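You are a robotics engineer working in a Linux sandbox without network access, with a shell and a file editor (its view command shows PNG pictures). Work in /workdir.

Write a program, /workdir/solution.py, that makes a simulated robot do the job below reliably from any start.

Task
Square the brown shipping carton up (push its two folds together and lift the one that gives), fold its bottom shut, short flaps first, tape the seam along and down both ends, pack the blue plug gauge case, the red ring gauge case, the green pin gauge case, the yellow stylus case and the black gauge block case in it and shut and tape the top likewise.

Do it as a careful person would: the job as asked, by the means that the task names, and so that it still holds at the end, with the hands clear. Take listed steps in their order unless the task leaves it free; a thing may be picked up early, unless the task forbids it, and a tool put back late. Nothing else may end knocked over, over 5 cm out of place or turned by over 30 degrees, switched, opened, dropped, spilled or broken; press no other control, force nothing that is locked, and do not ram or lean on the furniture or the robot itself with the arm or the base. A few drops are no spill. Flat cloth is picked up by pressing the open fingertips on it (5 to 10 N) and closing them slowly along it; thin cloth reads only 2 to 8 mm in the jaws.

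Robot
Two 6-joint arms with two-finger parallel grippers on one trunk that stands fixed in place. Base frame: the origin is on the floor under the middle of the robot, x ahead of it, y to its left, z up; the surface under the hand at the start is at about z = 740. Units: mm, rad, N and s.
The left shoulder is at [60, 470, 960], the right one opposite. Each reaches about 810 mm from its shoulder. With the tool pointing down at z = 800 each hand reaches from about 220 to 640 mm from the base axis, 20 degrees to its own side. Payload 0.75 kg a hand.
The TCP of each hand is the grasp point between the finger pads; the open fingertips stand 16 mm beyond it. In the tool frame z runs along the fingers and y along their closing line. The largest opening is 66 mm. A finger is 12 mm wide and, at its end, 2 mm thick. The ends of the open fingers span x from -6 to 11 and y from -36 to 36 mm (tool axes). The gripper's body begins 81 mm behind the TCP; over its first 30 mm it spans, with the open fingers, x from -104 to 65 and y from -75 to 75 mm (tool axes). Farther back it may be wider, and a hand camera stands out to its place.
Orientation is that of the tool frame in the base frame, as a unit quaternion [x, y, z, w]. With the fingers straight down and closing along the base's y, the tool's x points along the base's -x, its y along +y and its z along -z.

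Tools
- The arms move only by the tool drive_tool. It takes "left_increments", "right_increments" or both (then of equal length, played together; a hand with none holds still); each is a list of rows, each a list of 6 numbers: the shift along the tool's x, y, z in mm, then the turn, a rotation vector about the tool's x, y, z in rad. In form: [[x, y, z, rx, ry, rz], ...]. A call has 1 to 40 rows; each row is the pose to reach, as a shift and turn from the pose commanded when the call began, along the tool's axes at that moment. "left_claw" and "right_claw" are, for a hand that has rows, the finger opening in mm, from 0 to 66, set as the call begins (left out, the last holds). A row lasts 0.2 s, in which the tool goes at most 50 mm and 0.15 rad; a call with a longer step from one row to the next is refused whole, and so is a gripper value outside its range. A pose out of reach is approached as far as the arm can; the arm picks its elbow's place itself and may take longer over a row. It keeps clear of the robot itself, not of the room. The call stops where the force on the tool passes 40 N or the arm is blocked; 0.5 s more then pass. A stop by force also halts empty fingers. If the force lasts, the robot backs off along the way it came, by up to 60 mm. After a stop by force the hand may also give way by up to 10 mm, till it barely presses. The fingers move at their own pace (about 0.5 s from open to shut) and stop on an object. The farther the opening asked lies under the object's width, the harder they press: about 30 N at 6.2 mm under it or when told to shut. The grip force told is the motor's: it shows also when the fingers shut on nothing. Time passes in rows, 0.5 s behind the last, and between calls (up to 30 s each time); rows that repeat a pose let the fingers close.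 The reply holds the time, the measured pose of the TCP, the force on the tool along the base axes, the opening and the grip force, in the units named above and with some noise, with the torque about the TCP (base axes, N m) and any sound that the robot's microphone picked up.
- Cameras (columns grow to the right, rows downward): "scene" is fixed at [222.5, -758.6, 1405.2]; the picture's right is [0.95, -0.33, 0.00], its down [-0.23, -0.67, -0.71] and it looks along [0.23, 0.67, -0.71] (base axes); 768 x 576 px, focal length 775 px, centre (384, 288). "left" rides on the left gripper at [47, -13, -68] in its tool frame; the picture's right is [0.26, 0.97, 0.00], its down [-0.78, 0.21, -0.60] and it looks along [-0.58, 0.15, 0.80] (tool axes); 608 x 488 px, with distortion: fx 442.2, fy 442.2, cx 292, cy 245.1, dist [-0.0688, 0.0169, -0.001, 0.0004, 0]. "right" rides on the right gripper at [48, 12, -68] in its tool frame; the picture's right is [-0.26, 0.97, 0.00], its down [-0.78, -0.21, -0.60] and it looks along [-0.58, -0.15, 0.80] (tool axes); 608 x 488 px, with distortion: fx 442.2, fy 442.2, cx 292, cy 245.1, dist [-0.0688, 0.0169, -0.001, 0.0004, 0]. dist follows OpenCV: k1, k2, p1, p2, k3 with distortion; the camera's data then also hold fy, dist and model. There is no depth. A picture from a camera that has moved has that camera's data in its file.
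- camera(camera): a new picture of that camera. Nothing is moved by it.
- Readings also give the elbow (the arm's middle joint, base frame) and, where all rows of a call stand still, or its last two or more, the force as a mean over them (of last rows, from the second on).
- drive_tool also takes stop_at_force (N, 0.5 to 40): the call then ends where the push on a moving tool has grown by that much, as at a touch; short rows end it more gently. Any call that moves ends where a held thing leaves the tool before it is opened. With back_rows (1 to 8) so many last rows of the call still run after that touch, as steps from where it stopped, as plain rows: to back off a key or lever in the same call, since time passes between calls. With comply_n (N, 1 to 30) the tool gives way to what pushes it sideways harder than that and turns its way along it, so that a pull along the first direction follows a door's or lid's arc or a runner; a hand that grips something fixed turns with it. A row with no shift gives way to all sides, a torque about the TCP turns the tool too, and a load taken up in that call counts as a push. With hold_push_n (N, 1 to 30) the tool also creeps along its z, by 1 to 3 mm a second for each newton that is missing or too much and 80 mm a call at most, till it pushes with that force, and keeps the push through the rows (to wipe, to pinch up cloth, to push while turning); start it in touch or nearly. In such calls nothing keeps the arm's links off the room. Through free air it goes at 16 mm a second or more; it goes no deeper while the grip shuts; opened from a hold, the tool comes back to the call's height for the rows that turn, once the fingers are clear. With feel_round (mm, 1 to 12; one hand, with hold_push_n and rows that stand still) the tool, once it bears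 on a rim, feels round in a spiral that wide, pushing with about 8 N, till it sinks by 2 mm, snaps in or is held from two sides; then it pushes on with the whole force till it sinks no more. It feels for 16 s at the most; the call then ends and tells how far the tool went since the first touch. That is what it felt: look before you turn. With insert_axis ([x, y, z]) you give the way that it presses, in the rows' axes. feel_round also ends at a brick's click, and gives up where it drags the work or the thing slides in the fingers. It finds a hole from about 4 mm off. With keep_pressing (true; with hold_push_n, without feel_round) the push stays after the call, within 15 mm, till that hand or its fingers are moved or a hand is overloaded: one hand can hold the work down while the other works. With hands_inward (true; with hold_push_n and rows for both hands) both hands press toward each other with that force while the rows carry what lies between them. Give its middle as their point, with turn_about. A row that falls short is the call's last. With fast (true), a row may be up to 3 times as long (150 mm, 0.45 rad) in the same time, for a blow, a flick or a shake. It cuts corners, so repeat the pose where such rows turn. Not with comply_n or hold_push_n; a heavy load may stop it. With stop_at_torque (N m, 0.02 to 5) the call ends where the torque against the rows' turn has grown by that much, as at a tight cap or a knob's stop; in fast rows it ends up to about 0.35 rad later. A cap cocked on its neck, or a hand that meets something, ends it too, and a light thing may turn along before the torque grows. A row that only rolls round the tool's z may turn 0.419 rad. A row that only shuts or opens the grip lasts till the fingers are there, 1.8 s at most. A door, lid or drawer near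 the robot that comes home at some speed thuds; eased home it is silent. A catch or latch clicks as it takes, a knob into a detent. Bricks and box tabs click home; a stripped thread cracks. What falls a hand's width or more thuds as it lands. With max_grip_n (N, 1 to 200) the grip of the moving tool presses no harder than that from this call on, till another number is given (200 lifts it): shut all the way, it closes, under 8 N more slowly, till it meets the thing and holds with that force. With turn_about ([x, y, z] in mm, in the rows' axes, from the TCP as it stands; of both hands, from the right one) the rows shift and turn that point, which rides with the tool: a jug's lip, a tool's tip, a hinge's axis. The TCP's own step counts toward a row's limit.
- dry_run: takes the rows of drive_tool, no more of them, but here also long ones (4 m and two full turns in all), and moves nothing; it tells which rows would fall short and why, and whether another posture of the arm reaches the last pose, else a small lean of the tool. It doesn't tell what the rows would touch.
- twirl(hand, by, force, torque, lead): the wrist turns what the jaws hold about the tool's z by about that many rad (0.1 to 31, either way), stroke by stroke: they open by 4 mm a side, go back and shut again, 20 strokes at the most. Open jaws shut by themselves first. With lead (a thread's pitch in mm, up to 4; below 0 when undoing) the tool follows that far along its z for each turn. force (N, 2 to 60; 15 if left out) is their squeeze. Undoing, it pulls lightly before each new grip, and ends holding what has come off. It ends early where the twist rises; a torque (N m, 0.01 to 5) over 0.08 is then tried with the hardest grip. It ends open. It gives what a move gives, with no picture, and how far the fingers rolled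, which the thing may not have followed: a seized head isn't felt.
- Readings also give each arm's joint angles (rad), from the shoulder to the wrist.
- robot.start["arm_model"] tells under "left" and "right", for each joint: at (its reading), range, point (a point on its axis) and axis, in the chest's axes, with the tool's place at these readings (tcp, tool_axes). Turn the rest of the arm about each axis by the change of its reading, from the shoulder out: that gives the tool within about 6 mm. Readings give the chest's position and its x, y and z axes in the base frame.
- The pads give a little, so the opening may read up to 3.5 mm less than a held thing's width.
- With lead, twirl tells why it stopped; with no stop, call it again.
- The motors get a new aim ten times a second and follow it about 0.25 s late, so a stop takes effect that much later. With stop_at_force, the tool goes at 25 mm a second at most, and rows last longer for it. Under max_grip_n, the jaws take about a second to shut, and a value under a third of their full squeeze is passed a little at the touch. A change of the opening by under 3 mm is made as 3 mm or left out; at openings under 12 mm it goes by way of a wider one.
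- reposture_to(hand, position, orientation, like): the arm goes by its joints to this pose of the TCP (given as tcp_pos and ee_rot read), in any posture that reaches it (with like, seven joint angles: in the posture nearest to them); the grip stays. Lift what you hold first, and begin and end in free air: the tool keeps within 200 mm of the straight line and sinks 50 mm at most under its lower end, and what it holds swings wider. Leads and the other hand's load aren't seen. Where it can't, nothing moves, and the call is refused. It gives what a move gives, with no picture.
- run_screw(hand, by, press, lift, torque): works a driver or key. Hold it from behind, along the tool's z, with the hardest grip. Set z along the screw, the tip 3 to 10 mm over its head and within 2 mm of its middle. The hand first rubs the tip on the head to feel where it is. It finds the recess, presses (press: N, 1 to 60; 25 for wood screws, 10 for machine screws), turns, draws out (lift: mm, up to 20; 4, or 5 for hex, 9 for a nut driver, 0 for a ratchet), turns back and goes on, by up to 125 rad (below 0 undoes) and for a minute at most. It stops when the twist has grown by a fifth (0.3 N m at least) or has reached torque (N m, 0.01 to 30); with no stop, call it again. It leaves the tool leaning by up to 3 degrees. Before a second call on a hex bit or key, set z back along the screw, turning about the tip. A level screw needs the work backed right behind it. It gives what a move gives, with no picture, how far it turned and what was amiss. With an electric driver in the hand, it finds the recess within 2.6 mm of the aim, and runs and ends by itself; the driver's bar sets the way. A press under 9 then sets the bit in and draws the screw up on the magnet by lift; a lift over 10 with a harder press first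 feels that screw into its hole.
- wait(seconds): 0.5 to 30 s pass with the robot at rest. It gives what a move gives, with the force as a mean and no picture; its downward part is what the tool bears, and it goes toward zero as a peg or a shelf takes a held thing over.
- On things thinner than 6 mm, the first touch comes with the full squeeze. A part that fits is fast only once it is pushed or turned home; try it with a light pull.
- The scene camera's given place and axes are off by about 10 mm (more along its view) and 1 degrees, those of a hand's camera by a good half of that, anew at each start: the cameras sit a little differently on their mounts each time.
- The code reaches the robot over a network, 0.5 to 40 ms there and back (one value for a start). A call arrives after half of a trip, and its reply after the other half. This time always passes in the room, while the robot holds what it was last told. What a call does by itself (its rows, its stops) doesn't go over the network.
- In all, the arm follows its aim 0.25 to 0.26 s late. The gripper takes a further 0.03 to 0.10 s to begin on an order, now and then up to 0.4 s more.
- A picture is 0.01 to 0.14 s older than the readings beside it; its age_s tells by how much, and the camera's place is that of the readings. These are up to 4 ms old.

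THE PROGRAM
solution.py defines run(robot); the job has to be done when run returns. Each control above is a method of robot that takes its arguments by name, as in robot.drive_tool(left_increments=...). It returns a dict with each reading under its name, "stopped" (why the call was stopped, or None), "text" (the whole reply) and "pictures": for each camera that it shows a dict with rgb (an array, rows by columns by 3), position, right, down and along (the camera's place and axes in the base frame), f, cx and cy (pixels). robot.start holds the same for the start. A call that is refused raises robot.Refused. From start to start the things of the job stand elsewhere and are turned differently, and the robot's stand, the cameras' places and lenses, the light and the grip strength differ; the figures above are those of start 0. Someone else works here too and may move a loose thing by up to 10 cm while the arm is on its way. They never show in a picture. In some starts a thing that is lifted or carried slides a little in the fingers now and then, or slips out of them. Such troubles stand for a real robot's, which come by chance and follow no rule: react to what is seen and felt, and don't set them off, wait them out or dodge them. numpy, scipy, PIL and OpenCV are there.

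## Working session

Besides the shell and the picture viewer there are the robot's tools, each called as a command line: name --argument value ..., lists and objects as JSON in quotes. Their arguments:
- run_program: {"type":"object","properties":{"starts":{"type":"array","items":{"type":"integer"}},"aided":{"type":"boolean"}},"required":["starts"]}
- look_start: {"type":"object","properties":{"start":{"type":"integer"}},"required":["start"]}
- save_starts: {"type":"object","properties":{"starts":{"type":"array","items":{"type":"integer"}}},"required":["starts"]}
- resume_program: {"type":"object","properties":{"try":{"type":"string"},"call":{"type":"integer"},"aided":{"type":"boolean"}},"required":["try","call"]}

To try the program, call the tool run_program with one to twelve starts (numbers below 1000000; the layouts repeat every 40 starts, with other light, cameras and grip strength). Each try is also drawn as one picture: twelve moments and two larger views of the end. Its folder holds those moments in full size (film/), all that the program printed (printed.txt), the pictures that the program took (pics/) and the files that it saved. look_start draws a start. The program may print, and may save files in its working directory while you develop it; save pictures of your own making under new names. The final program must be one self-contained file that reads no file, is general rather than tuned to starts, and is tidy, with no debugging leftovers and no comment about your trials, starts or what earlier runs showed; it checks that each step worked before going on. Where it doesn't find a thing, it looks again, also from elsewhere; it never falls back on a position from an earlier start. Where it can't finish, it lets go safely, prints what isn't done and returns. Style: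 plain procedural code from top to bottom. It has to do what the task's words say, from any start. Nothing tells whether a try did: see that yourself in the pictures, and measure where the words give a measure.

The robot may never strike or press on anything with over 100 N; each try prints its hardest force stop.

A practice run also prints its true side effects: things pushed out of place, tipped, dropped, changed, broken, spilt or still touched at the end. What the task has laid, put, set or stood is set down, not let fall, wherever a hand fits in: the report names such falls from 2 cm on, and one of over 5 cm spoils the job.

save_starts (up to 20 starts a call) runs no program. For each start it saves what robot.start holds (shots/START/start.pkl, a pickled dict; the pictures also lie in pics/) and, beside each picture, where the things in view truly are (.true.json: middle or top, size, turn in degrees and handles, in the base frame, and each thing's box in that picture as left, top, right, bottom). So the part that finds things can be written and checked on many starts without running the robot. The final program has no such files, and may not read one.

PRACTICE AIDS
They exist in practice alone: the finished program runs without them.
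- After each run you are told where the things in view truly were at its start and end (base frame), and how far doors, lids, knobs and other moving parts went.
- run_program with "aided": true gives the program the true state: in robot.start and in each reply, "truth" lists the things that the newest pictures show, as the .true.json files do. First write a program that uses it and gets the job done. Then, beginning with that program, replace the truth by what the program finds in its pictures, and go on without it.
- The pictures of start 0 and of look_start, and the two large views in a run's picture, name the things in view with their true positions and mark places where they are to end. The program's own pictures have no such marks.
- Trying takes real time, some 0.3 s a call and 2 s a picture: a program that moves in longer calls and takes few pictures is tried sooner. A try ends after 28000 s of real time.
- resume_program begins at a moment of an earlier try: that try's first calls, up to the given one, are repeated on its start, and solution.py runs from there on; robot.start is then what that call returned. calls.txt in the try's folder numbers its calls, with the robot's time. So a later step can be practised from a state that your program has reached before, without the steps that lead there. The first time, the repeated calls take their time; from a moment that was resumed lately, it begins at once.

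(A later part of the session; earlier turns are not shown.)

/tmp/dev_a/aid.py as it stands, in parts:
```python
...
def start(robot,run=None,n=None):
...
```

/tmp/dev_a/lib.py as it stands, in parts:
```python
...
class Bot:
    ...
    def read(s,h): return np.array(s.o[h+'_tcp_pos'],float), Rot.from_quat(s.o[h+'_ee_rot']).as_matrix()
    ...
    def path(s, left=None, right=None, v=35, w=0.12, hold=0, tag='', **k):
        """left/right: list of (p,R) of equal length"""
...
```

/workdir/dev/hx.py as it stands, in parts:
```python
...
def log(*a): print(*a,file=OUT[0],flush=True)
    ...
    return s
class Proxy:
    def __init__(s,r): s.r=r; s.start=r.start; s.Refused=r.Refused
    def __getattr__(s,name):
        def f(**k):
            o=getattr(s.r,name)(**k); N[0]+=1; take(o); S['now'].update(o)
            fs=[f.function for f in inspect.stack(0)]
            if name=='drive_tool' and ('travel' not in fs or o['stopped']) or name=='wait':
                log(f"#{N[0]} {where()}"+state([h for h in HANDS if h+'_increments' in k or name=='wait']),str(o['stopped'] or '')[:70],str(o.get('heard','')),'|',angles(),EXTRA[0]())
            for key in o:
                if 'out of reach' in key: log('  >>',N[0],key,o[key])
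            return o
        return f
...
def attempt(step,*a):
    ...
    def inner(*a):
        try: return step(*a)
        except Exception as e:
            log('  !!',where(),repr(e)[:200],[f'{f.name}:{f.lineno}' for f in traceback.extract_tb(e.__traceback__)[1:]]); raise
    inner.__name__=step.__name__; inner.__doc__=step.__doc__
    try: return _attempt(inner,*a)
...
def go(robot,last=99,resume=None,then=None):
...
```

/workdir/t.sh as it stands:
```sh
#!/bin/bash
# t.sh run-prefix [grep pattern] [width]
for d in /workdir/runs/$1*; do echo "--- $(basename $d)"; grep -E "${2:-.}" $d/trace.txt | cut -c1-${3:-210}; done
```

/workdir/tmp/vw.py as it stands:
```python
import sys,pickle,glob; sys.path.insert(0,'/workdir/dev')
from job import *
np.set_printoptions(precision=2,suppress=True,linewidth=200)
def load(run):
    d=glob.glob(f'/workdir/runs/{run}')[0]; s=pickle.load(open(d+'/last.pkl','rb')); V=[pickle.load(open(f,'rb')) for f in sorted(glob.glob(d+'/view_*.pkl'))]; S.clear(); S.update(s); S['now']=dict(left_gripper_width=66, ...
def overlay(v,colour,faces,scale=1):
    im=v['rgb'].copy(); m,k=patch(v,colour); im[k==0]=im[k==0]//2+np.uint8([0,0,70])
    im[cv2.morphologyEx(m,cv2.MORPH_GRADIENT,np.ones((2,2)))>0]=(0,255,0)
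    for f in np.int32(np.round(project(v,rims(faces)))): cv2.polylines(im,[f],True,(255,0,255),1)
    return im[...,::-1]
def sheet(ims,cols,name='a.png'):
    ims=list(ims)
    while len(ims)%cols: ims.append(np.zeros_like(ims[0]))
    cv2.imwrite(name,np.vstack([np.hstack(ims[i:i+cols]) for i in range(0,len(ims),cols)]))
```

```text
truly, at the start (base frame, mm): brown shipping carton middle [447.0, -195.0, 742.0], turned -93.0 degrees; blue plug gauge case middle [577.0, 68.0, 758.0], turned -174.0 degrees; brown shipping carton inside top [403.0, -193.0, 823.0], turned -93.0 degrees; red ring gauge case middle [493.0, 39.0, 759.0], turned -174.0 degrees; green pin gauge case middle [477.0, 201.0, 760.0], turned -174.0 degrees; yellow stylus case middle [564.0, 194.0, 757.0], turned -174.0 degrees; black gauge block case middle [485.0, 121.0, 758.0], turned -174.0 degrees; brown shipping carton left bottom flap middle [362.0, -155.0, 748.0], turned to 0.0 degrees (shut 90.0, open 0.0); brown shipping carton front bottom flap middle [356.0, -190.0, 742.0], turned to 0.0 degrees (shut 90.0, open 0.0); brown shipping carton left wall middle [449.0, -160.0, 748.0], turned to 2.0 degrees (shut 90.0, open 0.0); brown shipping carton back bottom flap middle [347.0, -350.0, 751.0], turned to 0.0 degrees (shut 90.0, open 0.0); brown shipping carton back wall middle [439.0, -355.0, 751.0], turned to 178.0 degrees (shut 90.0, open 0.0); brown shipping carton right bottom flap middle [349.0, -385.0, 745.0], turned to -0.0 degrees (shut 90.0, open 0.0); brown shipping carton right wall middle [437.0, -390.0, 745.0], turned to 2.0 degrees (shut 90.0, open 0.0); brown shipping carton left top flap middle [536.0, -165.0, 748.0], turned to 0.0 degrees (shut 90.0, open 0.0); brown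 shipping carton front top flap middle [538.0, -200.0, 742.0], turned to 0.0 degrees (shut 90.0, open 0.0)
truly, at the end (base frame, mm): brown shipping carton middle [495.0, -308.0, 907.0], turned -150.0 degrees; blue plug gauge case middle [577.0, 68.0, 758.0], turned -174.0 degrees; brown shipping carton inside top [443.0, -249.0, 958.0], turned -150.0 degrees; red ring gauge case middle [493.0, 39.0, 759.0], turned -174.0 degrees; green pin gauge case middle [477.0, 201.0, 760.0], turned -174.0 degrees; yellow stylus case middle [564.0, 194.0, 757.0], turned -174.0 degrees; black gauge block case middle [485.0, 121.0, 758.0], turned -174.0 degrees; brown shipping carton front top flap middle [530.0, -386.0, 935.0], turned to -18.1 degrees (shut 90.0, open 0.0); brown shipping carton left top flap middle [582.0, -304.0, 1049.0], turned to -0.2 degrees (shut 90.0, open 0.0); brown shipping carton left wall middle [553.0, -231.0, 1011.0], turned to 88.7 degrees (shut 90.0, open 0.0); brown shipping carton back top flap middle [444.0, -340.0, 1092.0], turned to -11.0 degrees (shut 90.0, open 0.0); brown shipping carton right top flap middle [389.0, -416.0, 980.0], turned to 0.4 degrees (shut 90.0, open 0.0); brown shipping carton front bottom flap middle [459.0, -253.0, 919.0], turned to 87.1 degrees (shut 90.0, open 0.0); brown shipping carton left bottom flap middle [504.0, -211.0, 978.0], turned to 89.6 degrees (shut 90.0, open 0.0); brown shipping carton back wall middle [418.0, -267.0, 1046.0], turned to 91.3 degrees (shut 90.0, open 0.0); brown shipping carton back bottom flap middle [418.0, -230.0, 987.0], turned to 82.8 degrees (shut 90.0, open 0.0)
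truly, parts that move: brown shipping carton left bottom flap turns from 90 (shut) to 0 (open) degrees: 0 at the start, 0 to 150.5 on the way, 89.6 at the end; brown shipping carton front bottom flap turns from 90 (shut) to 0 (open) degrees: 0 at the start, 0 to 90.6 on the way, 87.1 at the end; brown shipping carton left wall turns from 90 (shut) to 0 (open) degrees: 2 at the start, 2 to 135 on the way, 88.7 at the end; brown shipping carton back bottom flap turns from 90 (shut) to 0 (open) degrees: 0 at the start, -12.2 to 90.6 on the way, 82.8 at the end; brown shipping carton back wall turns from 90 (shut) to 0 (open) degrees: 178 at the start, 45 to 178 on the way, 91.3 at the end; brown shipping carton right bottom flap turns from 90 (shut) to 0 (open) degrees: -0 at the start, -0 to 158.3 on the way, 93.1 at the end; brown shipping carton right wall turns from 90 (shut) to 0 (open) degrees: 2 at the start, 2 to 135 on the way, 88.7 at the end; brown shipping carton left top flap turns from 90 (shut) to 0 (open) degrees: 0 at the start, -0.8 to 0.6 on the way, -0.2 at the end
Trouble while trying to bend the long top flaps outward: the carton is not to be seen
Trouble while trying to bend the long top flaps outward: the carton is not to be seen
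Trouble while trying to bend the long top flaps outward: the carton is not to be seen
Trouble while trying to bend the long top flaps outward: the carton is not to be seen
Trouble while trying to bend the long top flaps outward: the carton is not to be seen
Trouble while trying to bend the long top flaps outward: the carton is not to be seen
Trouble while trying to bend the long top flaps outward: the carton is not to be seen
Trouble while trying to take the hands clear: the carton is not to be seen
Trouble while trying to take the hands clear: the carton is not to be seen
Trouble while trying to take the hands clear: the carton is not to be seen
Trouble while trying to take the hands clear: the carton is not to be seen
Trouble while trying to take the hands clear: the carton is not to be seen
Trouble while trying to take the hands clear: the carton is not to be seen
Trouble while trying to take the hands clear: the carton is not to be seen
Not done: bend the long top flaps outward; draw the carton aside; pack the blue case; pack the red case; pack the green case; pack the yellow case; pack the black case; fold the flaps in; tape the seam; put the tape gun back; take the hands clear

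start 3424: the program ran to its end; ended at 1311 s after 492 calls; force stops 0; side effects: none; picture: runs/078_start3424/film.png
truly, at the start (base frame, mm): brown shipping carton middle [404.0, -80.0, 742.0], turned -97.0 degrees; blue plug gauge case middle [431.0, 216.0, 758.0], turned -88.0 degrees; brown shipping carton inside top [360.0, -74.0, 823.0], turned -97.0 degrees; red ring gauge case middle [453.0, 131.0, 759.0], turned -88.0 degrees; green pin gauge case middle [291.0, 126.0, 760.0], turned -88.0 degrees; yellow stylus case middle [304.0, 213.0, 757.0], turned -88.0 degrees; black gauge block case middle [371.0, 129.0, 758.0], turned -88.0 degrees; grey outgoing tray middle [370.0, 169.0, 748.0], turned -88.0 degrees; brown shipping carton left bottom flap middle [322.0, -34.0, 748.0], turned to 0.0 degrees (shut 90.0, open 0.0); brown shipping carton front bottom flap middle [313.0, -68.0, 742.0], turned to 0.0 degrees (shut 90.0, open 0.0); brown shipping carton left wall middle [408.0, -45.0, 748.0], turned to 2.0 degrees (shut 90.0, open 0.0); brown shipping carton back bottom flap middle [293.0, -227.0, 751.0], turned to 0.0 degrees (shut 90.0, open 0.0); brown shipping carton left top flap middle [495.0, -56.0, 748.0], turned to 0.0 degrees (shut 90.0, open 0.0); brown shipping carton back wall middle [383.0, -238.0, 751.0], turned to 178.0 degrees (shut 90.0, open 0.0); brown shipping carton right bottom flap middle [292.0, -262.0, 745.0], turned to -0.0 degrees (shut 90.0, open 0.0); brown shipping carton right wall middle [379.0, -274.0, 745.0], turned to 2.0 degrees (shut 90.0, open 0.0)
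truly, at the end (base frame, mm): brown shipping carton middle [462.0, -164.0, 792.0], turned -89.0 degrees; yellow polishing cloth middle [351.0, -733.0, 759.0], its own corners [[295.0, -735.0, 741.0], [350.0, -815.0, 741.0], [401.0, -812.0, 745.0], [340.0, -594.0, 741.0]], 27% lying open; red tape gun middle [364.0, -425.0, 769.0], turned -4.0 degrees; grey outgoing tray middle [370.0, 169.0, 748.0], turned -88.0 degrees; brown shipping carton right wall middle [383.0, -284.0, 792.0], turned to 89.0 degrees (shut 90.0, open 0.0); brown shipping carton right top flap middle [381.0, -244.0, 832.0], turned to 99.6 degrees (shut 90.0, open 0.0)
truly, parts that move: brown shipping carton left bottom flap turns from 90 (shut) to 0 (open) degrees: 0 at the start, 0 to 154.5 on the way, 89.7 at the end; brown shipping carton front bottom flap turns from 90 (shut) to 0 (open) degrees: 0 at the start, 0 to 90.8 on the way, 90 at the end; brown shipping carton left wall turns from 90 (shut) to 0 (open) degrees: 2 at the start, 2 to 135 on the way, 89 at the end; brown shipping carton back bottom flap turns from 90 (shut) to 0 (open) degrees: 0 at the start, -13.1 to 90.6 on the way, 90 at the end; brown shipping carton left top flap turns from 90 (shut) to 0 (open) degrees: 0 at the start, 0 to 156.3 on the way, 95.8 at the end; brown shipping carton back wall turns from 90 (shut) to 0 (open) degrees: 178 at the start, 45 to 178 on the way, 91 at the end; brown shipping carton right bottom flap turns from 90 (shut) to 0 (open) degrees: -0 at the start, -0 to 159.2 on the way, 89.7 at the end; brown shipping carton right wall turns from 90 (shut) to 0 (open) degrees: 2 at the start, 2 to 135 on the way, 89 at the end
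The carton is packed and taped.

start 3466: the program ran to its end; ended at 1394 s after 518 calls; force stops 0; side effects: none; picture: runs/078_start3466/film.png
truly, at the start (base frame, mm): brown shipping carton middle [339.0, -165.0, 742.0], turned -76.0 degrees; blue plug gauge case middle [442.0, 172.0, 758.0], turned -84.0 degrees; brown shipping carton inside top [296.0, -176.0, 823.0], turned -76.0 degrees; red ring gauge case middle [471.0, 89.0, 759.0], turned -84.0 degrees; green pin gauge case middle [310.0, 71.0, 760.0], turned -84.0 degrees; yellow stylus case middle [316.0, 158.0, 757.0], turned -84.0 degrees; black gauge block case middle [390.0, 80.0, 758.0], turned -84.0 degrees; grey outgoing tray middle [385.0, 119.0, 748.0], turned -84.0 degrees; brown shipping carton back wall middle [379.0, -320.0, 751.0], turned to 178.0 degrees (shut 90.0, open 0.0); brown shipping carton back top flap middle [467.0, -298.0, 751.0], turned to 0.0 degrees (shut 90.0, open 0.0); brown shipping carton back bottom flap middle [290.0, -343.0, 751.0], turned to 0.0 degrees (shut 90.0, open 0.0); brown shipping carton front top flap middle [428.0, -143.0, 742.0], turned to 0.0 degrees (shut 90.0, open 0.0); brown shipping carton left wall middle [330.0, -131.0, 748.0], turned to 2.0 degrees (shut 90.0, open 0.0); brown shipping carton left top flap middle [415.0, -110.0, 748.0], turned to 0.0 degrees (shut 90.0, open 0.0); brown shipping carton front bottom flap middle [251.0, -188.0, 742.0], turned to 0.0 degrees (shut 90.0, open 0.0); brown shipping carton left bottom flap middle [246.0, -153.0, 748.0], turned to 0.0 degrees (shut 90.0, open 0.0)
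truly, at the end (base frame, mm): brown shipping carton middle [468.0, -165.0, 792.0], turned -90.0 degrees; red tape gun middle [413.0, -550.0, 769.0], turned 6.0 degrees; yellow polishing cloth middle [350.0, -783.0, 759.0], its own corners [[295.0, -785.0, 741.0], [350.0, -865.0, 741.0], [401.0, -862.0, 745.0], [339.0, -644.0, 741.0]], 27% lying open; grey outgoing tray middle [386.0, 114.0, 748.0], turned -83.0 degrees; brown shipping carton right wall middle [386.0, -283.0, 792.0], turned to 89.0 degrees (shut 90.0, open 0.0)
truly, parts that move: brown shipping carton back wall turns from 90 (shut) to 0 (open) degrees: 178 at the start, 45 to 178 on the way, 91 at the end; brown shipping carton back top flap turns from 90 (shut) to 0 (open) degrees: 0 at the start, -27.1 to 90.7 on the way, 90.6 at the end; brown shipping carton back bottom flap turns from 90 (shut) to 0 (open) degrees: 0 at the start, -12.9 to 90.6 on the way, 90 at the end; brown shipping carton front top flap turns from 90 (shut) to 0 (open) degrees: 0 at the start, -34.3 to 90.5 on the way, 90.3 at the end; brown shipping carton left wall turns from 90 (shut) to 0 (open) degrees: 2 at the start, 2 to 135 on the way, 89 at the end; brown shipping carton left top flap turns from 90 (shut) to 0 (open) degrees: 0 at the start, 0 to 155.3 on the way, 94.7 at the end; brown shipping carton front bottom flap turns from 90 (shut) to 0 (open) degrees: 0 at the start, 0 to 90.7 on the way, 90 at the end; brown shipping carton left bottom flap turns from 90 (shut) to 0 (open) degrees: 0 at the start, 0 to 149.6 on the way, 89.7 at the end
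Trouble while trying to pack the yellow case: the yellow case has been moved
Trouble while trying to pack the black case: the black case has been moved
The carton is packed and taped.
```

View /workdir/runs/078_start3007/film.png

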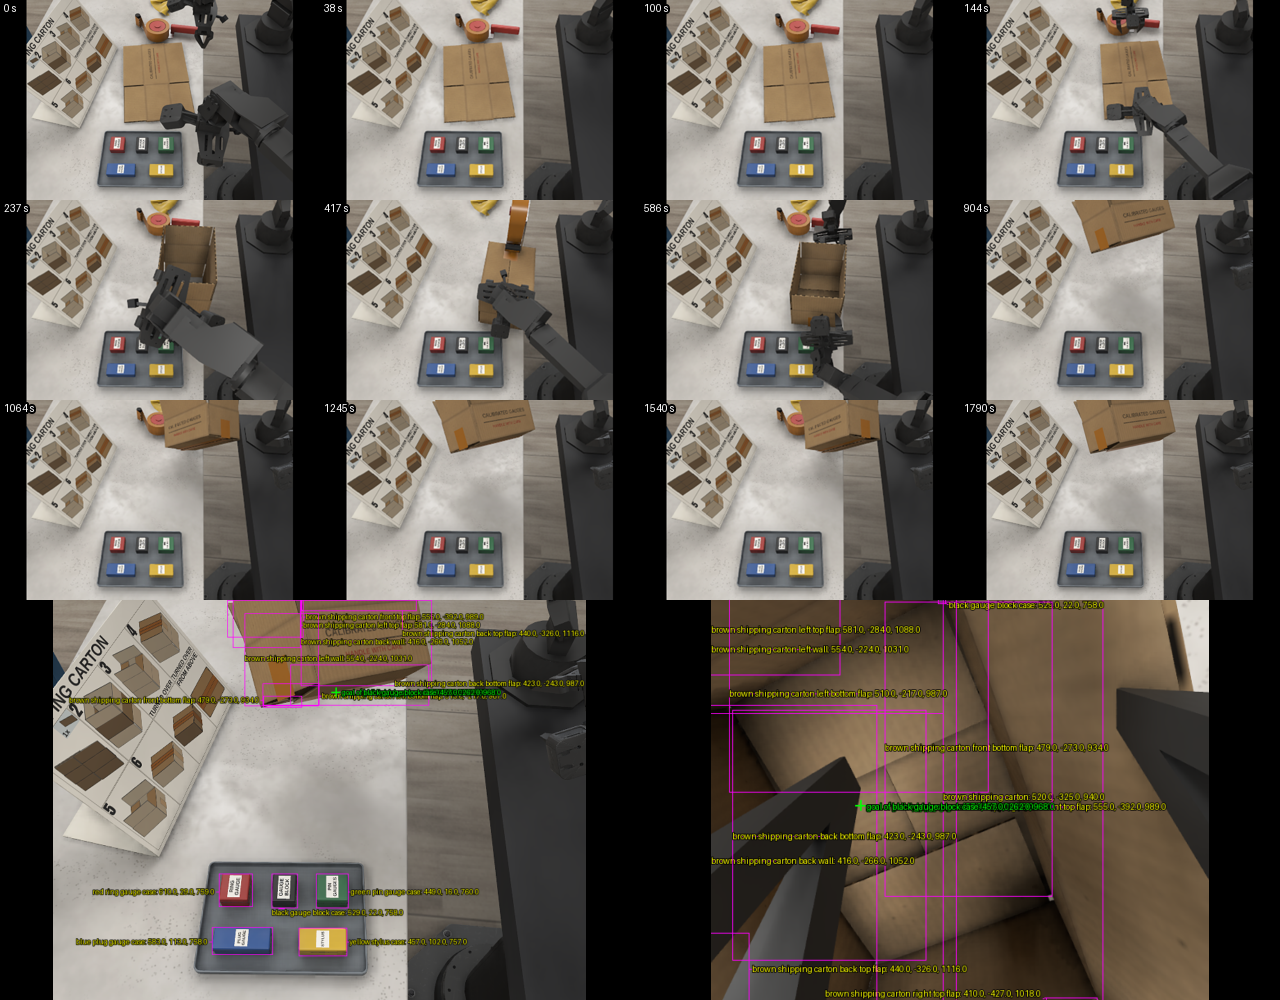

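```bash
cd /workdir; grep -n -A14 "^def spreading" dev/ways.py; ls runs/078_start3007 runs/078_start3007/film; ls runs/078_start3007/pics | wc -l; sed -n 195,260p runs/078_start3007/calls.txt | cut -c1-200
```

```text
76:def spreading(x, angles, off=0, up=0):
77-    """The shut fingers of both hands inside the long top flaps as these are bent outward to these angles."""
78-    w, u = sides(x)
79-    return {hand: [at(np.r_[x[:2], TABLE + 103 + up] + o * (79 - off) + (Z * cos(a) + o * sin(a)) * 66 + u * along, R) for a in angles]
80-            for hand, o, along, R in (('left', -w, 35, lean(u, 42, -u)), ('right', w, 50, lean(-u, 25, u)))}
81-
82-
83-def holding(x, height, whole, ups):
84-    """The left hand holding the carton: at a corner for a whole strip, else astride the seam."""
85-    w, u = sides(x)
86-    top = np.r_[x[:2], height + 52.3]
87-    if whole:
88-        R = lean(u - w, 58, u - w)
89-        return dict(left=[at(top + 70 * u - 60 * w + up * Z, R @ rot(Z, rad(25)), -16 * Z * (up < 0.5)) for up in ups])
90-    return dict(left=[at(top + 75 * u + (up + 1.7) * Z, lean(u, 45, -u), -12 * Z * (up < 0.5), (8, 0, 16)) for up in ups])
runs/078_start3007:
calls.txt
film
film.png
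pics
printed.txt
solution.py

runs/078_start3007/film:
00_0s.png
01_38s.png
02_100s.png
03_144s.png
04_237s.png
05_417s.png
06_586s.png
07_904s.png
08_1064s.png
09_1245s.png
10_1540s.png
11_1790s.png
466
195 548.9 s drive_tool
196 553.7 s drive_tool
197 554.4 s drive_tool
198 555.5 s drive_tool
199 556.9 s drive_tool
200 561.3 s drive_tool
201 562.2 s drive_tool
202 563.1 s drive_tool
203 564.2 s drive_tool
204 568.5 s drive_tool
205 572.9 s drive_tool
206 572.9 s camera
207 572.9 s camera
208 576.0 s drive_tool
209 578.1 s drive_tool
210 578.9 s drive_tool
211 580.0 s drive_tool
212 581.3 s drive_tool
213 585.7 s drive_tool
214 586.8 s drive_tool
215 587.8 s drive_tool
216 588.9 s drive_tool
217 591.9 s drive_tool
218 595.3 s drive_tool
219 595.3 s camera
220 595.4 s camera
221 605.8 s drive_tool
222 609.6 s drive_tool
223 609.7 s camera
224 609.7 s camera
225 619.6 s drive_tool
226 620.6 s drive_tool
227 620.6 s camera
228 620.7 s camera
229 624.2 s drive_tool
230 629.8 s drive_tool
231 631.1 s drive_tool
232 635.9 s drive_tool
233 637.2 s drive_tool
234 638.4 s drive_tool
235 642.0 s drive_tool
236 644.4 s drive_tool
237 644.4 s camera
238 644.4 s camera
239 654.2 s drive_tool
240 659.9 s drive_tool
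241 659.9 s camera
242 659.9 s camera
243 666.9 s drive_tool
244 667.8 s drive_tool
245 667.9 s camera
246 667.9 s camera
247 675.9 s reposture_to
248 677.0 s drive_tool
249 680.7 s drive_tool
250 681.5 s reposture_to
251 682.6 s drive_tool
252 685.0 s drive_tool
253 685.8 s reposture_to
254 686.9 s drive_tool
255 687.6 s drive_tool
256 688.4 s reposture_to
257 689.5 s drive_tool
258 690.3 s drive_tool
259 692.8 s drive_tool
260 700.0 s drive_tool
```

```bash
cd /workdir && ls runs/078_start3007/pics | sed -n 88,125p | tr '\n' ' '; cat runs/078_start3007/pics/$(ls runs/078_start3007/pics | grep json | sed -n 50p); echo; cat tmp/raw.py; grep -n "camera" runs/078_start3383/calls.txt | sed -n 44,66p | tr '\n' ';'
```

```text
162_right.png 173_left.json 173_left.png 175_left.json 175_left.png 177_left.json 177_left.png 179_left.json 179_left.png 196_left.json 196_left.png 198_left.json 198_left.png 200_left.json 200_left.png 202_left.json 202_left.png 224_right.json 224_right.png 227_left.json 227_left.png 228_right.json 228_right.png 230_left.json 230_left.png 232_right.json 232_right.png 245_left.json 245_left.png 246_right.json 246_right.png 259_left.json 259_left.png 260_right.json 260_right.png 263_left.json 263_left.png 264_right.json {"position": [423.0, -87.1, 1177.4], "right": [-0.9728, -0.2136, 0.0896], "down": [-0.1746, 0.4214, -0.8899], "along": [0.1524, -0.8813, -0.4472], "f": 442.2, "cx": 292.0, "cy": 245.1, "fy": 442.2, "dist": [-0.0688, 0.0169, -0.001, 0.0004, 0], "model": "radial", "age_s": 0.028}
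"""rebuilds the views and the calibration of a try of the built program from its pictures"""
from vw import *
import json,os,job,see
see.dbg=job.dbg=lambda *a:None
def raw(run):
    d=glob.glob(f'/workdir/runs/{run}')[0]; n=d.split('start')[-1]
    if os.path.exists(d+'/raw.pkl'):
        s,V=pickle.load(open(d+'/raw.pkl','rb')); S.clear(); S.update(s); return V
    st=pickle.load(open(f'/workdir/shots/{n}/start.pkl','rb'))
    class R: start=st
    begin(R); M={}
    for h in HANDS:
        p,Rr=reading(h); c=st['pictures'][h]; M[h]=(Rr.T@(c['position']-p),Rr.T@Rotation.from_matrix(np.column_stack([c['right'],c['down'],c['along']])).as_matrix())
    V={}
    for f in sorted(glob.glob(d+'/pics/*.png')):
        k,h=os.path.basename(f)[:-4].split('_')
        if k=='000': continue
        c=json.load(open(f[:-3]+'json')); A=Rotation.from_matrix(np.column_stack([c['right'],c['down'],c['along']])).as_matrix()
        Rr=A@M[h][1].T; p=c['position']-Rr@M[h][0]
        V[int(k)]=aim(dict(hand=h,rgb=cv2.imread(f)[...,::-1].copy(),q=ik(h,p,Rr),mount=M[h],focal=np.array([c['f'],c['fy']]),centre=np.array([c['cx'],c['cy']]),dist=c['dist']))
    W=list(V.values())[:20]
    for h in HANDS: learn_camera(h,W)
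    calibrate(W); [aim(v) for v in V.values()]
    S.pop('robot'); S['now']={}
    pickle.dump((dict(S),V),open(d+'/raw.pkl','wb')); return V
151:151 407.3 s camera;153:153 411.3 s camera;172:172 489.9 s camera;175:175 495.7 s camera;176:176 495.7 s camera;178:178 502.7 s camera;180:180 503.7 s camera;192:192 534.0 s camera;193:193 534.1 s camera;205:205 556.4 s camera;206:206 556.4 s camera;215:215 581.5 s camera;216:216 581.5 s camera;219:219 596.8 s camera;220:220 596.8 s camera;223:223 604.9 s camera;224:224 604.9 s camera;241:241 642.6 s camera;242:242 642.6 s camera;245:245 653.2 s camera;246:246 653.2 s camera;249:249 665.7 s camera;250:250 665.7 s camera;
```

```bash
cd /workdir && ./t.sh 077 'spread' 230 | cut -c1-230
```

```text
--- 077_start1000
=== step 7 spread call 222 t=586 real 1005
#225 approach<spread l[366 -131 910] e[-1 -1 1] F[1 -2 4] w0 r[487 -112 909] e[-3 2 0] F[1 1 3] w0   | BBF=90 FBF=90 LBF=93 LW=89 M[435 -160 793] y-0 t-0,-90 
#226 spread l[322 -128 901] e[11 2 5] F[10 -8 0] w0 r[538 -107 897] e[-8 7 1] F[-15 -4 2] w0   | BBF=90 BTF=-30 FBF=90 FTF=-34 LBF=93 LW=89 M[436 -155 793] y3 t0,-90 
#227 spread l[345 -132 908] e[2 -1 -1] F[-5 9 1] w0 r[514 -112 906] e[1 1 -3] F[10 5 0] w0   | BBF=90 BTF=-14 FBF=90 FTF=-15 LBF=92 LW=89 M[437 -157 792] y3 t0,-90 
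#228 spread l[359 -132 981] e[0 -2 2] F[-7 9 -3] w14 r[497 -115 975] e[-1 -1 -4] F[-1 -1 -3] w14   | BBF=90 BTF=-13 FBF=90 FTF=-15 LBF=92 LW=89 M[436 -157 793] y3 t-0,-90 
--- 077_start1465
=== step 7 spread call 220 t=576 real 1002
#223 approach<spread l[337 -181 904] e[0 3 -5] F[7 -13 2] w0 r[458 -170 909] e[-1 2 0] F[1 0 2] w0   | BBF=90 FBF=90 LBF=91 LW=88 M[398 -226 793] y-2 t-0,-90 
#224 spread l[293 -180 903] e[12 2 6] F[10 -11 1] w0 r[511 -168 897] e[-5 6 1] F[-12 -2 2] w0   | BBF=90 BTF=-28 FBF=90 FTF=-33 LBF=90 LW=88 M[399 -223 793] y0 t0,-90 
#225 spread l[314 -182 909] e[0 0 0] F[-5 11 0] w0 r[483 -173 907] e[0 0 -1] F[6 3 0] w0   | BBF=90 BTF=-13 FBF=90 FTF=-15 LBF=90 LW=88 M[399 -224 792] y1 t0,-90 
#226 spread l[329 -182 977] e[0 1 -2] F[-6 11 -2] w14 r[467 -172 978] e[-1 1 -1] F[0 0 -3] w14   | BBF=90 BTF=-12 FBF=90 FTF=-14 LBF=90 LW=88 M[397 -221 792] y2 t0,-90 
--- 077_start2002
=== step 7 spread call 226 t=618 real 1070
#229 approach<spread l[319 -89 910] e[-2 -1 1] F[1 -1 3] w0 r[442 -73 908] e[-1 1 -1] F[0 1 2] w0   | BBF=90 FBF=90 LBF=94 LW=89 M[381 -120 792] y-1 t0,-90 
#230 spread l[273 -87 900] e[9 1 4] F[9 -6 0] w0 r[493 -68 899] e[-7 7 2] F[-12 -4 2] w0   | BBF=90 BTF=-30 FBF=90 FTF=-32 LBF=93 LW=89 M[380 -115 792] y3 t0,-90 
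#231 spread l[296 -88 909] e[-1 0 0] F[-4 6 0] w0 r[467 -74 906] e[0 1 -3] F[8 5 -1] w0   | BBF=90 BTF=-13 FBF=90 FTF=-14 LBF=93 LW=89 M[380 -116 793] y3 t0,-90 
#232 spread l[312 -88 976] e[-1 0 -3] F[0 -1 -4] w14 r[452 -73 977] e[1 1 -2] F[1 1 -2] w14   | BBF=90 BTF=-13 FBF=90 FTF=-14 LBF=93 LW=89 M[379 -114 793] y4 t0,-90 
--- 077_start2043
=== step 7 spread call 260 t=666 real 1182
#263 approach<spread l[288 -130 910] e[-2 -1 1] F[1 -3 3] w0 r[411 -114 909] e[-1 1 0] F[0 1 3] w0   | BBF=90 FBF=90 LBF=92 LW=88 M[352 -163 793] y-0 t0,-90 
#264 spread l[244 -127 901] e[10 2 5] F[7 -8 0] w0 r[462 -110 898] e[-7 5 2] F[-11 -3 2] w0   | BBF=90 BTF=-29 FBF=90 FTF=-32 LBF=92 LW=88 M[350 -159 793] y2 t0,-90 
#265 spread l[266 -127 908] e[-1 1 0] F[-4 8 0] w0 r[435 -116 907] e[-1 -1 -1] F[7 4 -1] w0   | BBF=90 BTF=-13 FBF=90 FTF=-14 LBF=92 LW=88 M[350 -160 793] y2 t0,-90 
#266 spread l[281 -129 977] e[-1 0 -2] F[0 0 -4] w14 r[420 -115 976] e[0 0 -3] F[0 0 -4] w14   | BBF=90 BTF=-13 FBF=90 FTF=-14 LBF=92 LW=88 M[349 -158 793] y4 t0,-90 
--- 077_start2085
=== step 7 spread call 216 t=582 real 983
#219 approach<spread l[322 -132 907] e[-1 -1 -2] F[1 -1 3] w0 r[444 -118 909] e[-2 -1 0] F[1 0 3] w0   | BBF=90 FBF=90 LBF=94 LW=89 M[382 -164 793] y-0 t-0,-90 
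#220 spread l[278 -129 902] e[11 2 5] F[8 -9 0] w0 r[495 -111 900] e[-7 7 4] F[-11 -3 2] w0   | BBF=90 BTF=-29 FBF=90 FTF=-31 LBF=93 LW=89 M[382 -159 793] y3 t0,-90 
#221 spread l[300 -131 908] e[0 0 -1] F[-4 8 0] w0 r[468 -117 906] e[-1 1 -3] F[7 4 0] w0   | BBF=90 BTF=-12 FBF=90 FTF=-13 LBF=93 LW=89 M[383 -160 793] y3 t-0,-90 
#222 spread l[316 -133 978] e[1 -2 -1] F[-1 0 -3] w14 r[453 -119 980] e[0 -2 1] F[5 3 -1] w14   | BBF=90 BTF=-12 FBF=90 FTF=-13 LBF=93 LW=89 M[381 -159 793] y4 t-0,-90 
--- 077_start2128
=== step 7 spread call 220 t=593 real 1028
#223 approach<spread l[321 -87 908] e[0 0 -1] F[0 -1 2] w0 r[443 -71 908] e[0 1 -1] F[2 1 2] w0   | BBF=90 FBF=91 LBF=98 LW=89 M[384 -117 792] y0 t0,-90 
#224 spread l[274 -85 901] e[9 2 5] F[8 -6 0] w0 r[493 -65 898] e[-7 7 2] F[-12 -4 2] w0   | BBF=90 BTF=-30 FBF=91 FTF=-32 LBF=98 LW=89 M[383 -112 792] y4 t0,-90 
#225 spread l[298 -86 909] e[1 1 0] F[-4 6 0] w0 r[468 -72 907] e[1 0 -1] F[8 5 0] w0   | BBF=90 BTF=-13 FBF=91 FTF=-14 LBF=98 LW=89 M[384 -113 792] y3 t0,-90 
#226 spread l[314 -89 977] e[0 -2 -2] F[1 -1 -3] w14 r[453 -73 977] e[1 -1 -2] F[0 -1 -4] w14   | BBF=90 BTF=-13 FBF=91 FTF=-14 LBF=98 LW=89 M[385 -111 792] y5 t0,-90 
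--- 077_start2171
=== step 7 spread call 206 t=554 real 927
#209 approach<spread l[307 -207 907] e[-1 -1 -2] F[-3 6 1] w0 r[430 -195 909] e[0 0 0] F[1 0 3] w0   | BBF=90 FBF=90 LBF=91 LW=88 M[369 -241 793] y-1 t-0,-90 
#210 spread l[264 -203 902] e[12 2 6] F[7 -6 1] w0 r[482 -191 897] e[-5 4 0] F[-13 -2 2] w0   | BBF=90 BTF=-28 FBF=90 FTF=-35 LBF=90 LW=88 M[369 -236 792] y2 t0,-90 
#211 spread l[284 -206 909] e[0 0 0] F[-5 12 0] w0 r[454 -195 906] e[0 0 -3] F[9 4 0] w0   | BBF=90 BTF=-12 FBF=90 FTF=-16 LBF=90 LW=88 M[370 -238 793] y2 t-0,-90 
#212 spread l[300 -206 977] e[-1 0 -2] F[-5 11 -2] w14 r[438 -195 976] e[0 0 -3] F[-1 0 -4] w14   | BBF=90 BTF=-12 FBF=90 FTF=-16 LBF=90 LW=88 M[367 -235 793] y3 t0,-90 
--- 077_start2214
=== step 7 spread call 206 t=568 real 988
#209 approach<spread l[319 -128 909] e[-1 -1 0] F[1 -1 3] w0 r[440 -112 908] e[-2 1 -1] F[2 0 2] w0   | BBF=90 FBF=90 LBF=94 LW=89 M[384 -165 793] y-1 t-0,-90 
#210 spread l[273 -125 902] e[10 2 6] F[8 -7 0] w0 r[492 -108 898] e[-7 7 1] F[-12 -3 2] w0   | BBF=90 BTF=-29 FBF=90 FTF=-33 LBF=93 LW=89 M[382 -159 793] y2 t-0,-90 
#211 spread l[296 -127 908] e[0 0 -1] F[-4 6 0] w0 r[466 -115 906] e[0 -1 -3] F[8 5 -1] w0   | BBF=90 BTF=-13 FBF=90 FTF=-15 LBF=93 LW=89 M[383 -161 793] y2 t0,-90 
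#212 spread l[313 -126 978] e[1 1 -1] F[-1 1 -3] w14 r[451 -115 976] e[1 -1 -3] F[0 0 -3] w14   | BBF=90 BTF=-12 FBF=90 FTF=-15 LBF=93 LW=89 M[381 -160 793] y3 t0,-90 
```

```bash
cd /workdir && cat > tmp/mt.py <<'E'
import sys,glob,os,cv2,numpy as np
run,a,n=sys.argv[1],int(sys.argv[2]),int(sys.argv[3])
fs=[f for f in sorted(glob.glob(f'/workdir/runs/{run}/pics/*.png'),key=lambda f:int(os.path.basename(f).split('_')[0])) if int(os.path.basename(f).split('_')[0])>=a][:n]
ims=[]
for f in fs:
    im=cv2.resize(cv2.imread(f),(365,293)); cv2.putText(im,os.path.basename(f)[:-4],(5,18),0,0.6,(0,255,255),2); ims.append(im)
while len(ims)%4: ims.append(ims[0]*0)
cv2.imwrite('/workdir/tmp/mt.png',np.vstack([np.hstack(ims[i:i+4]) for i in range(0,len(ims),4)]))
E
python3 tmp/mt.py 078_start3007 227 16
```

```text
(no output)
```

View /workdir/tmp/mt.png

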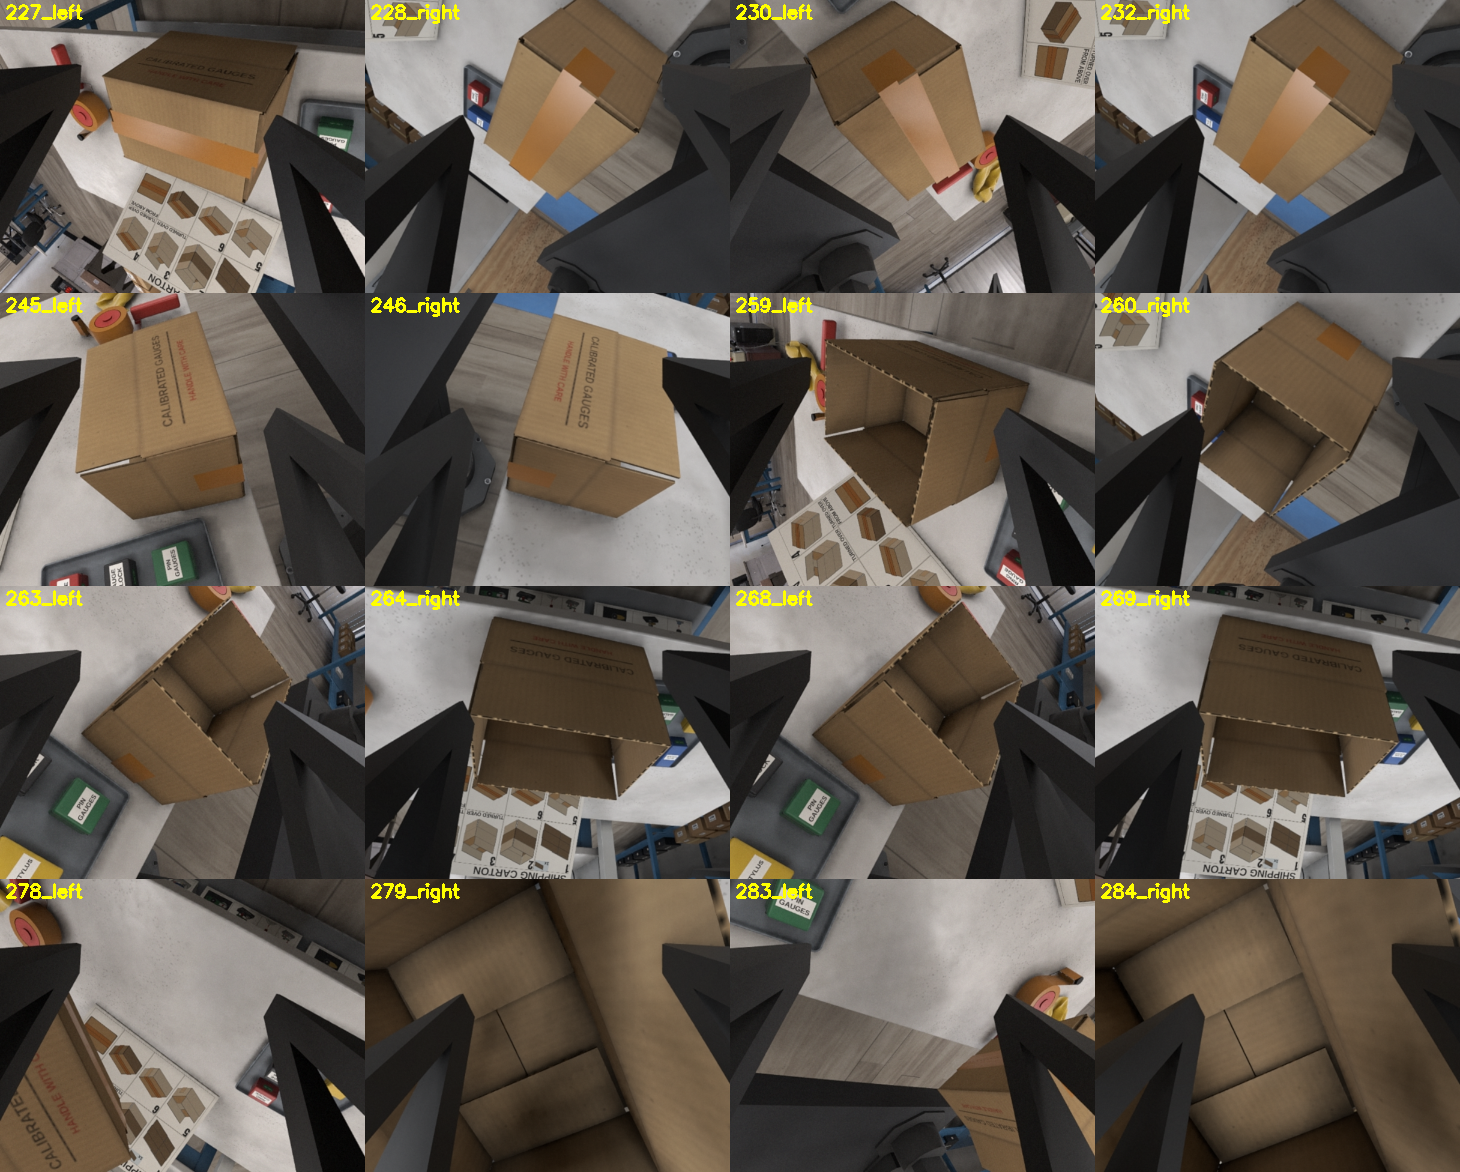

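View /workdir/runs/078_start3218/film.png

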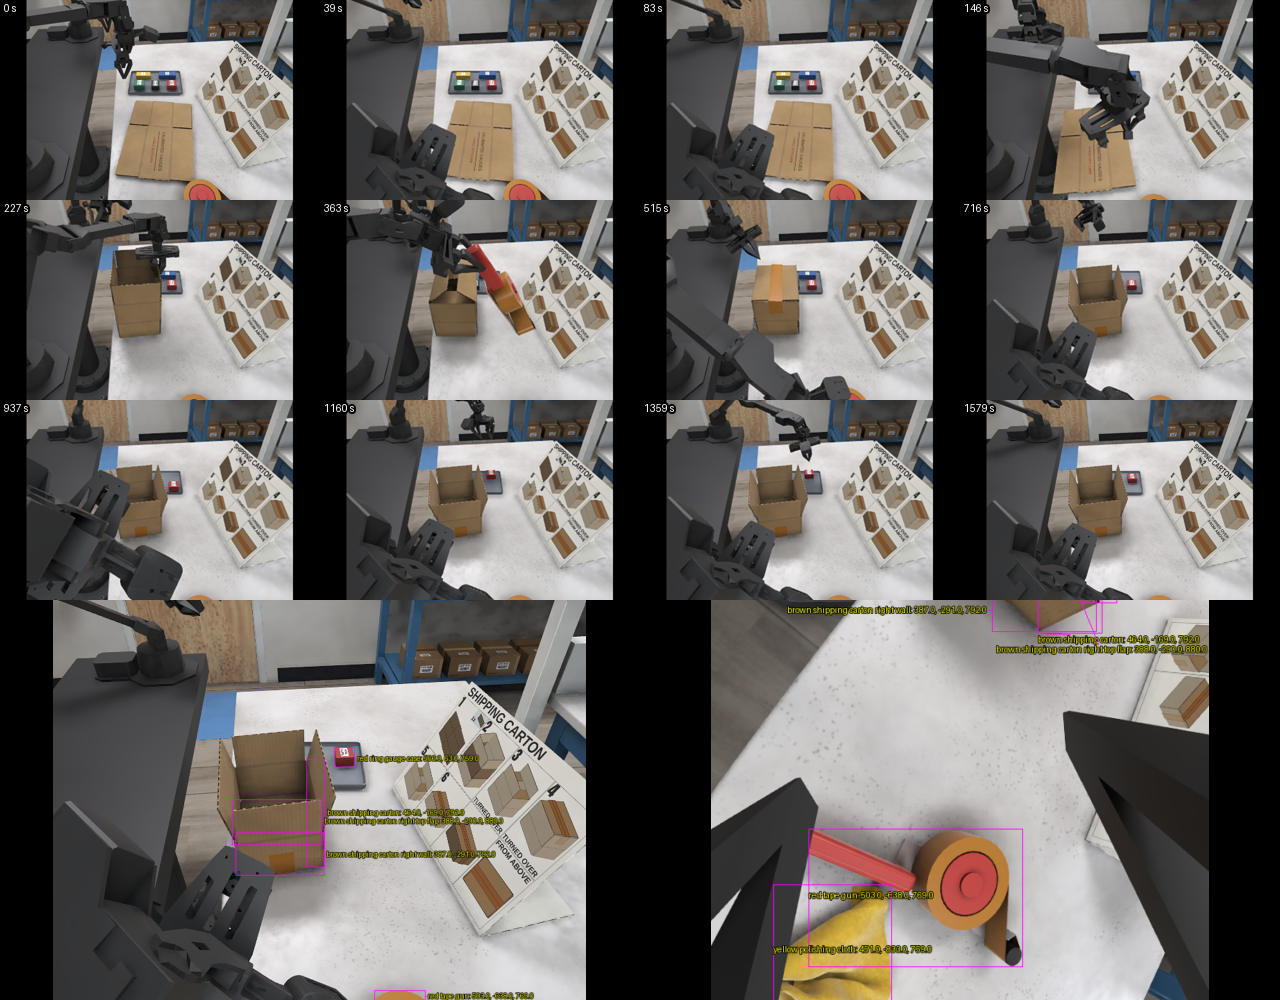

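```bash
cd /workdir && python3 - <<'E'
p='dev/hx.py'; s=open(p).read()
if 'class Enough' not in s:
    s=s.replace("class Proxy:","class Enough(BaseException): pass\nTROUBLES=[0,99]\nclass Proxy:")
    s=s.replace("[1:]]); raise\n","[1:]]); TROUBLES[0]+=1\n            if TROUBLES[0]>=TROUBLES[1]: raise Enough()\n            raise\n")
    s=s.replace("    except Exception as e:\n        log('FAILED'","    except Enough: log('ENOUGH')\n    except Exception as e:\n        log('FAILED'")
    open(p,'w').write(s)
E
cat > solution.py <<'E'
import sys; sys.path.insert(0,'/workdir/dev')
from hx import *
def run(robot):
    TROUBLES[1]=1; go(robot,10 if abs(robot.start['left_tcp_pos'][0])<0 else 10)
E
grep -n "Enough" dev/hx.py
```

```text
34:class Enough(BaseException): pass
61:            if TROUBLES[0]>=TROUBLES[1]: raise Enough()
99:    except Enough: log('ENOUGH')
```

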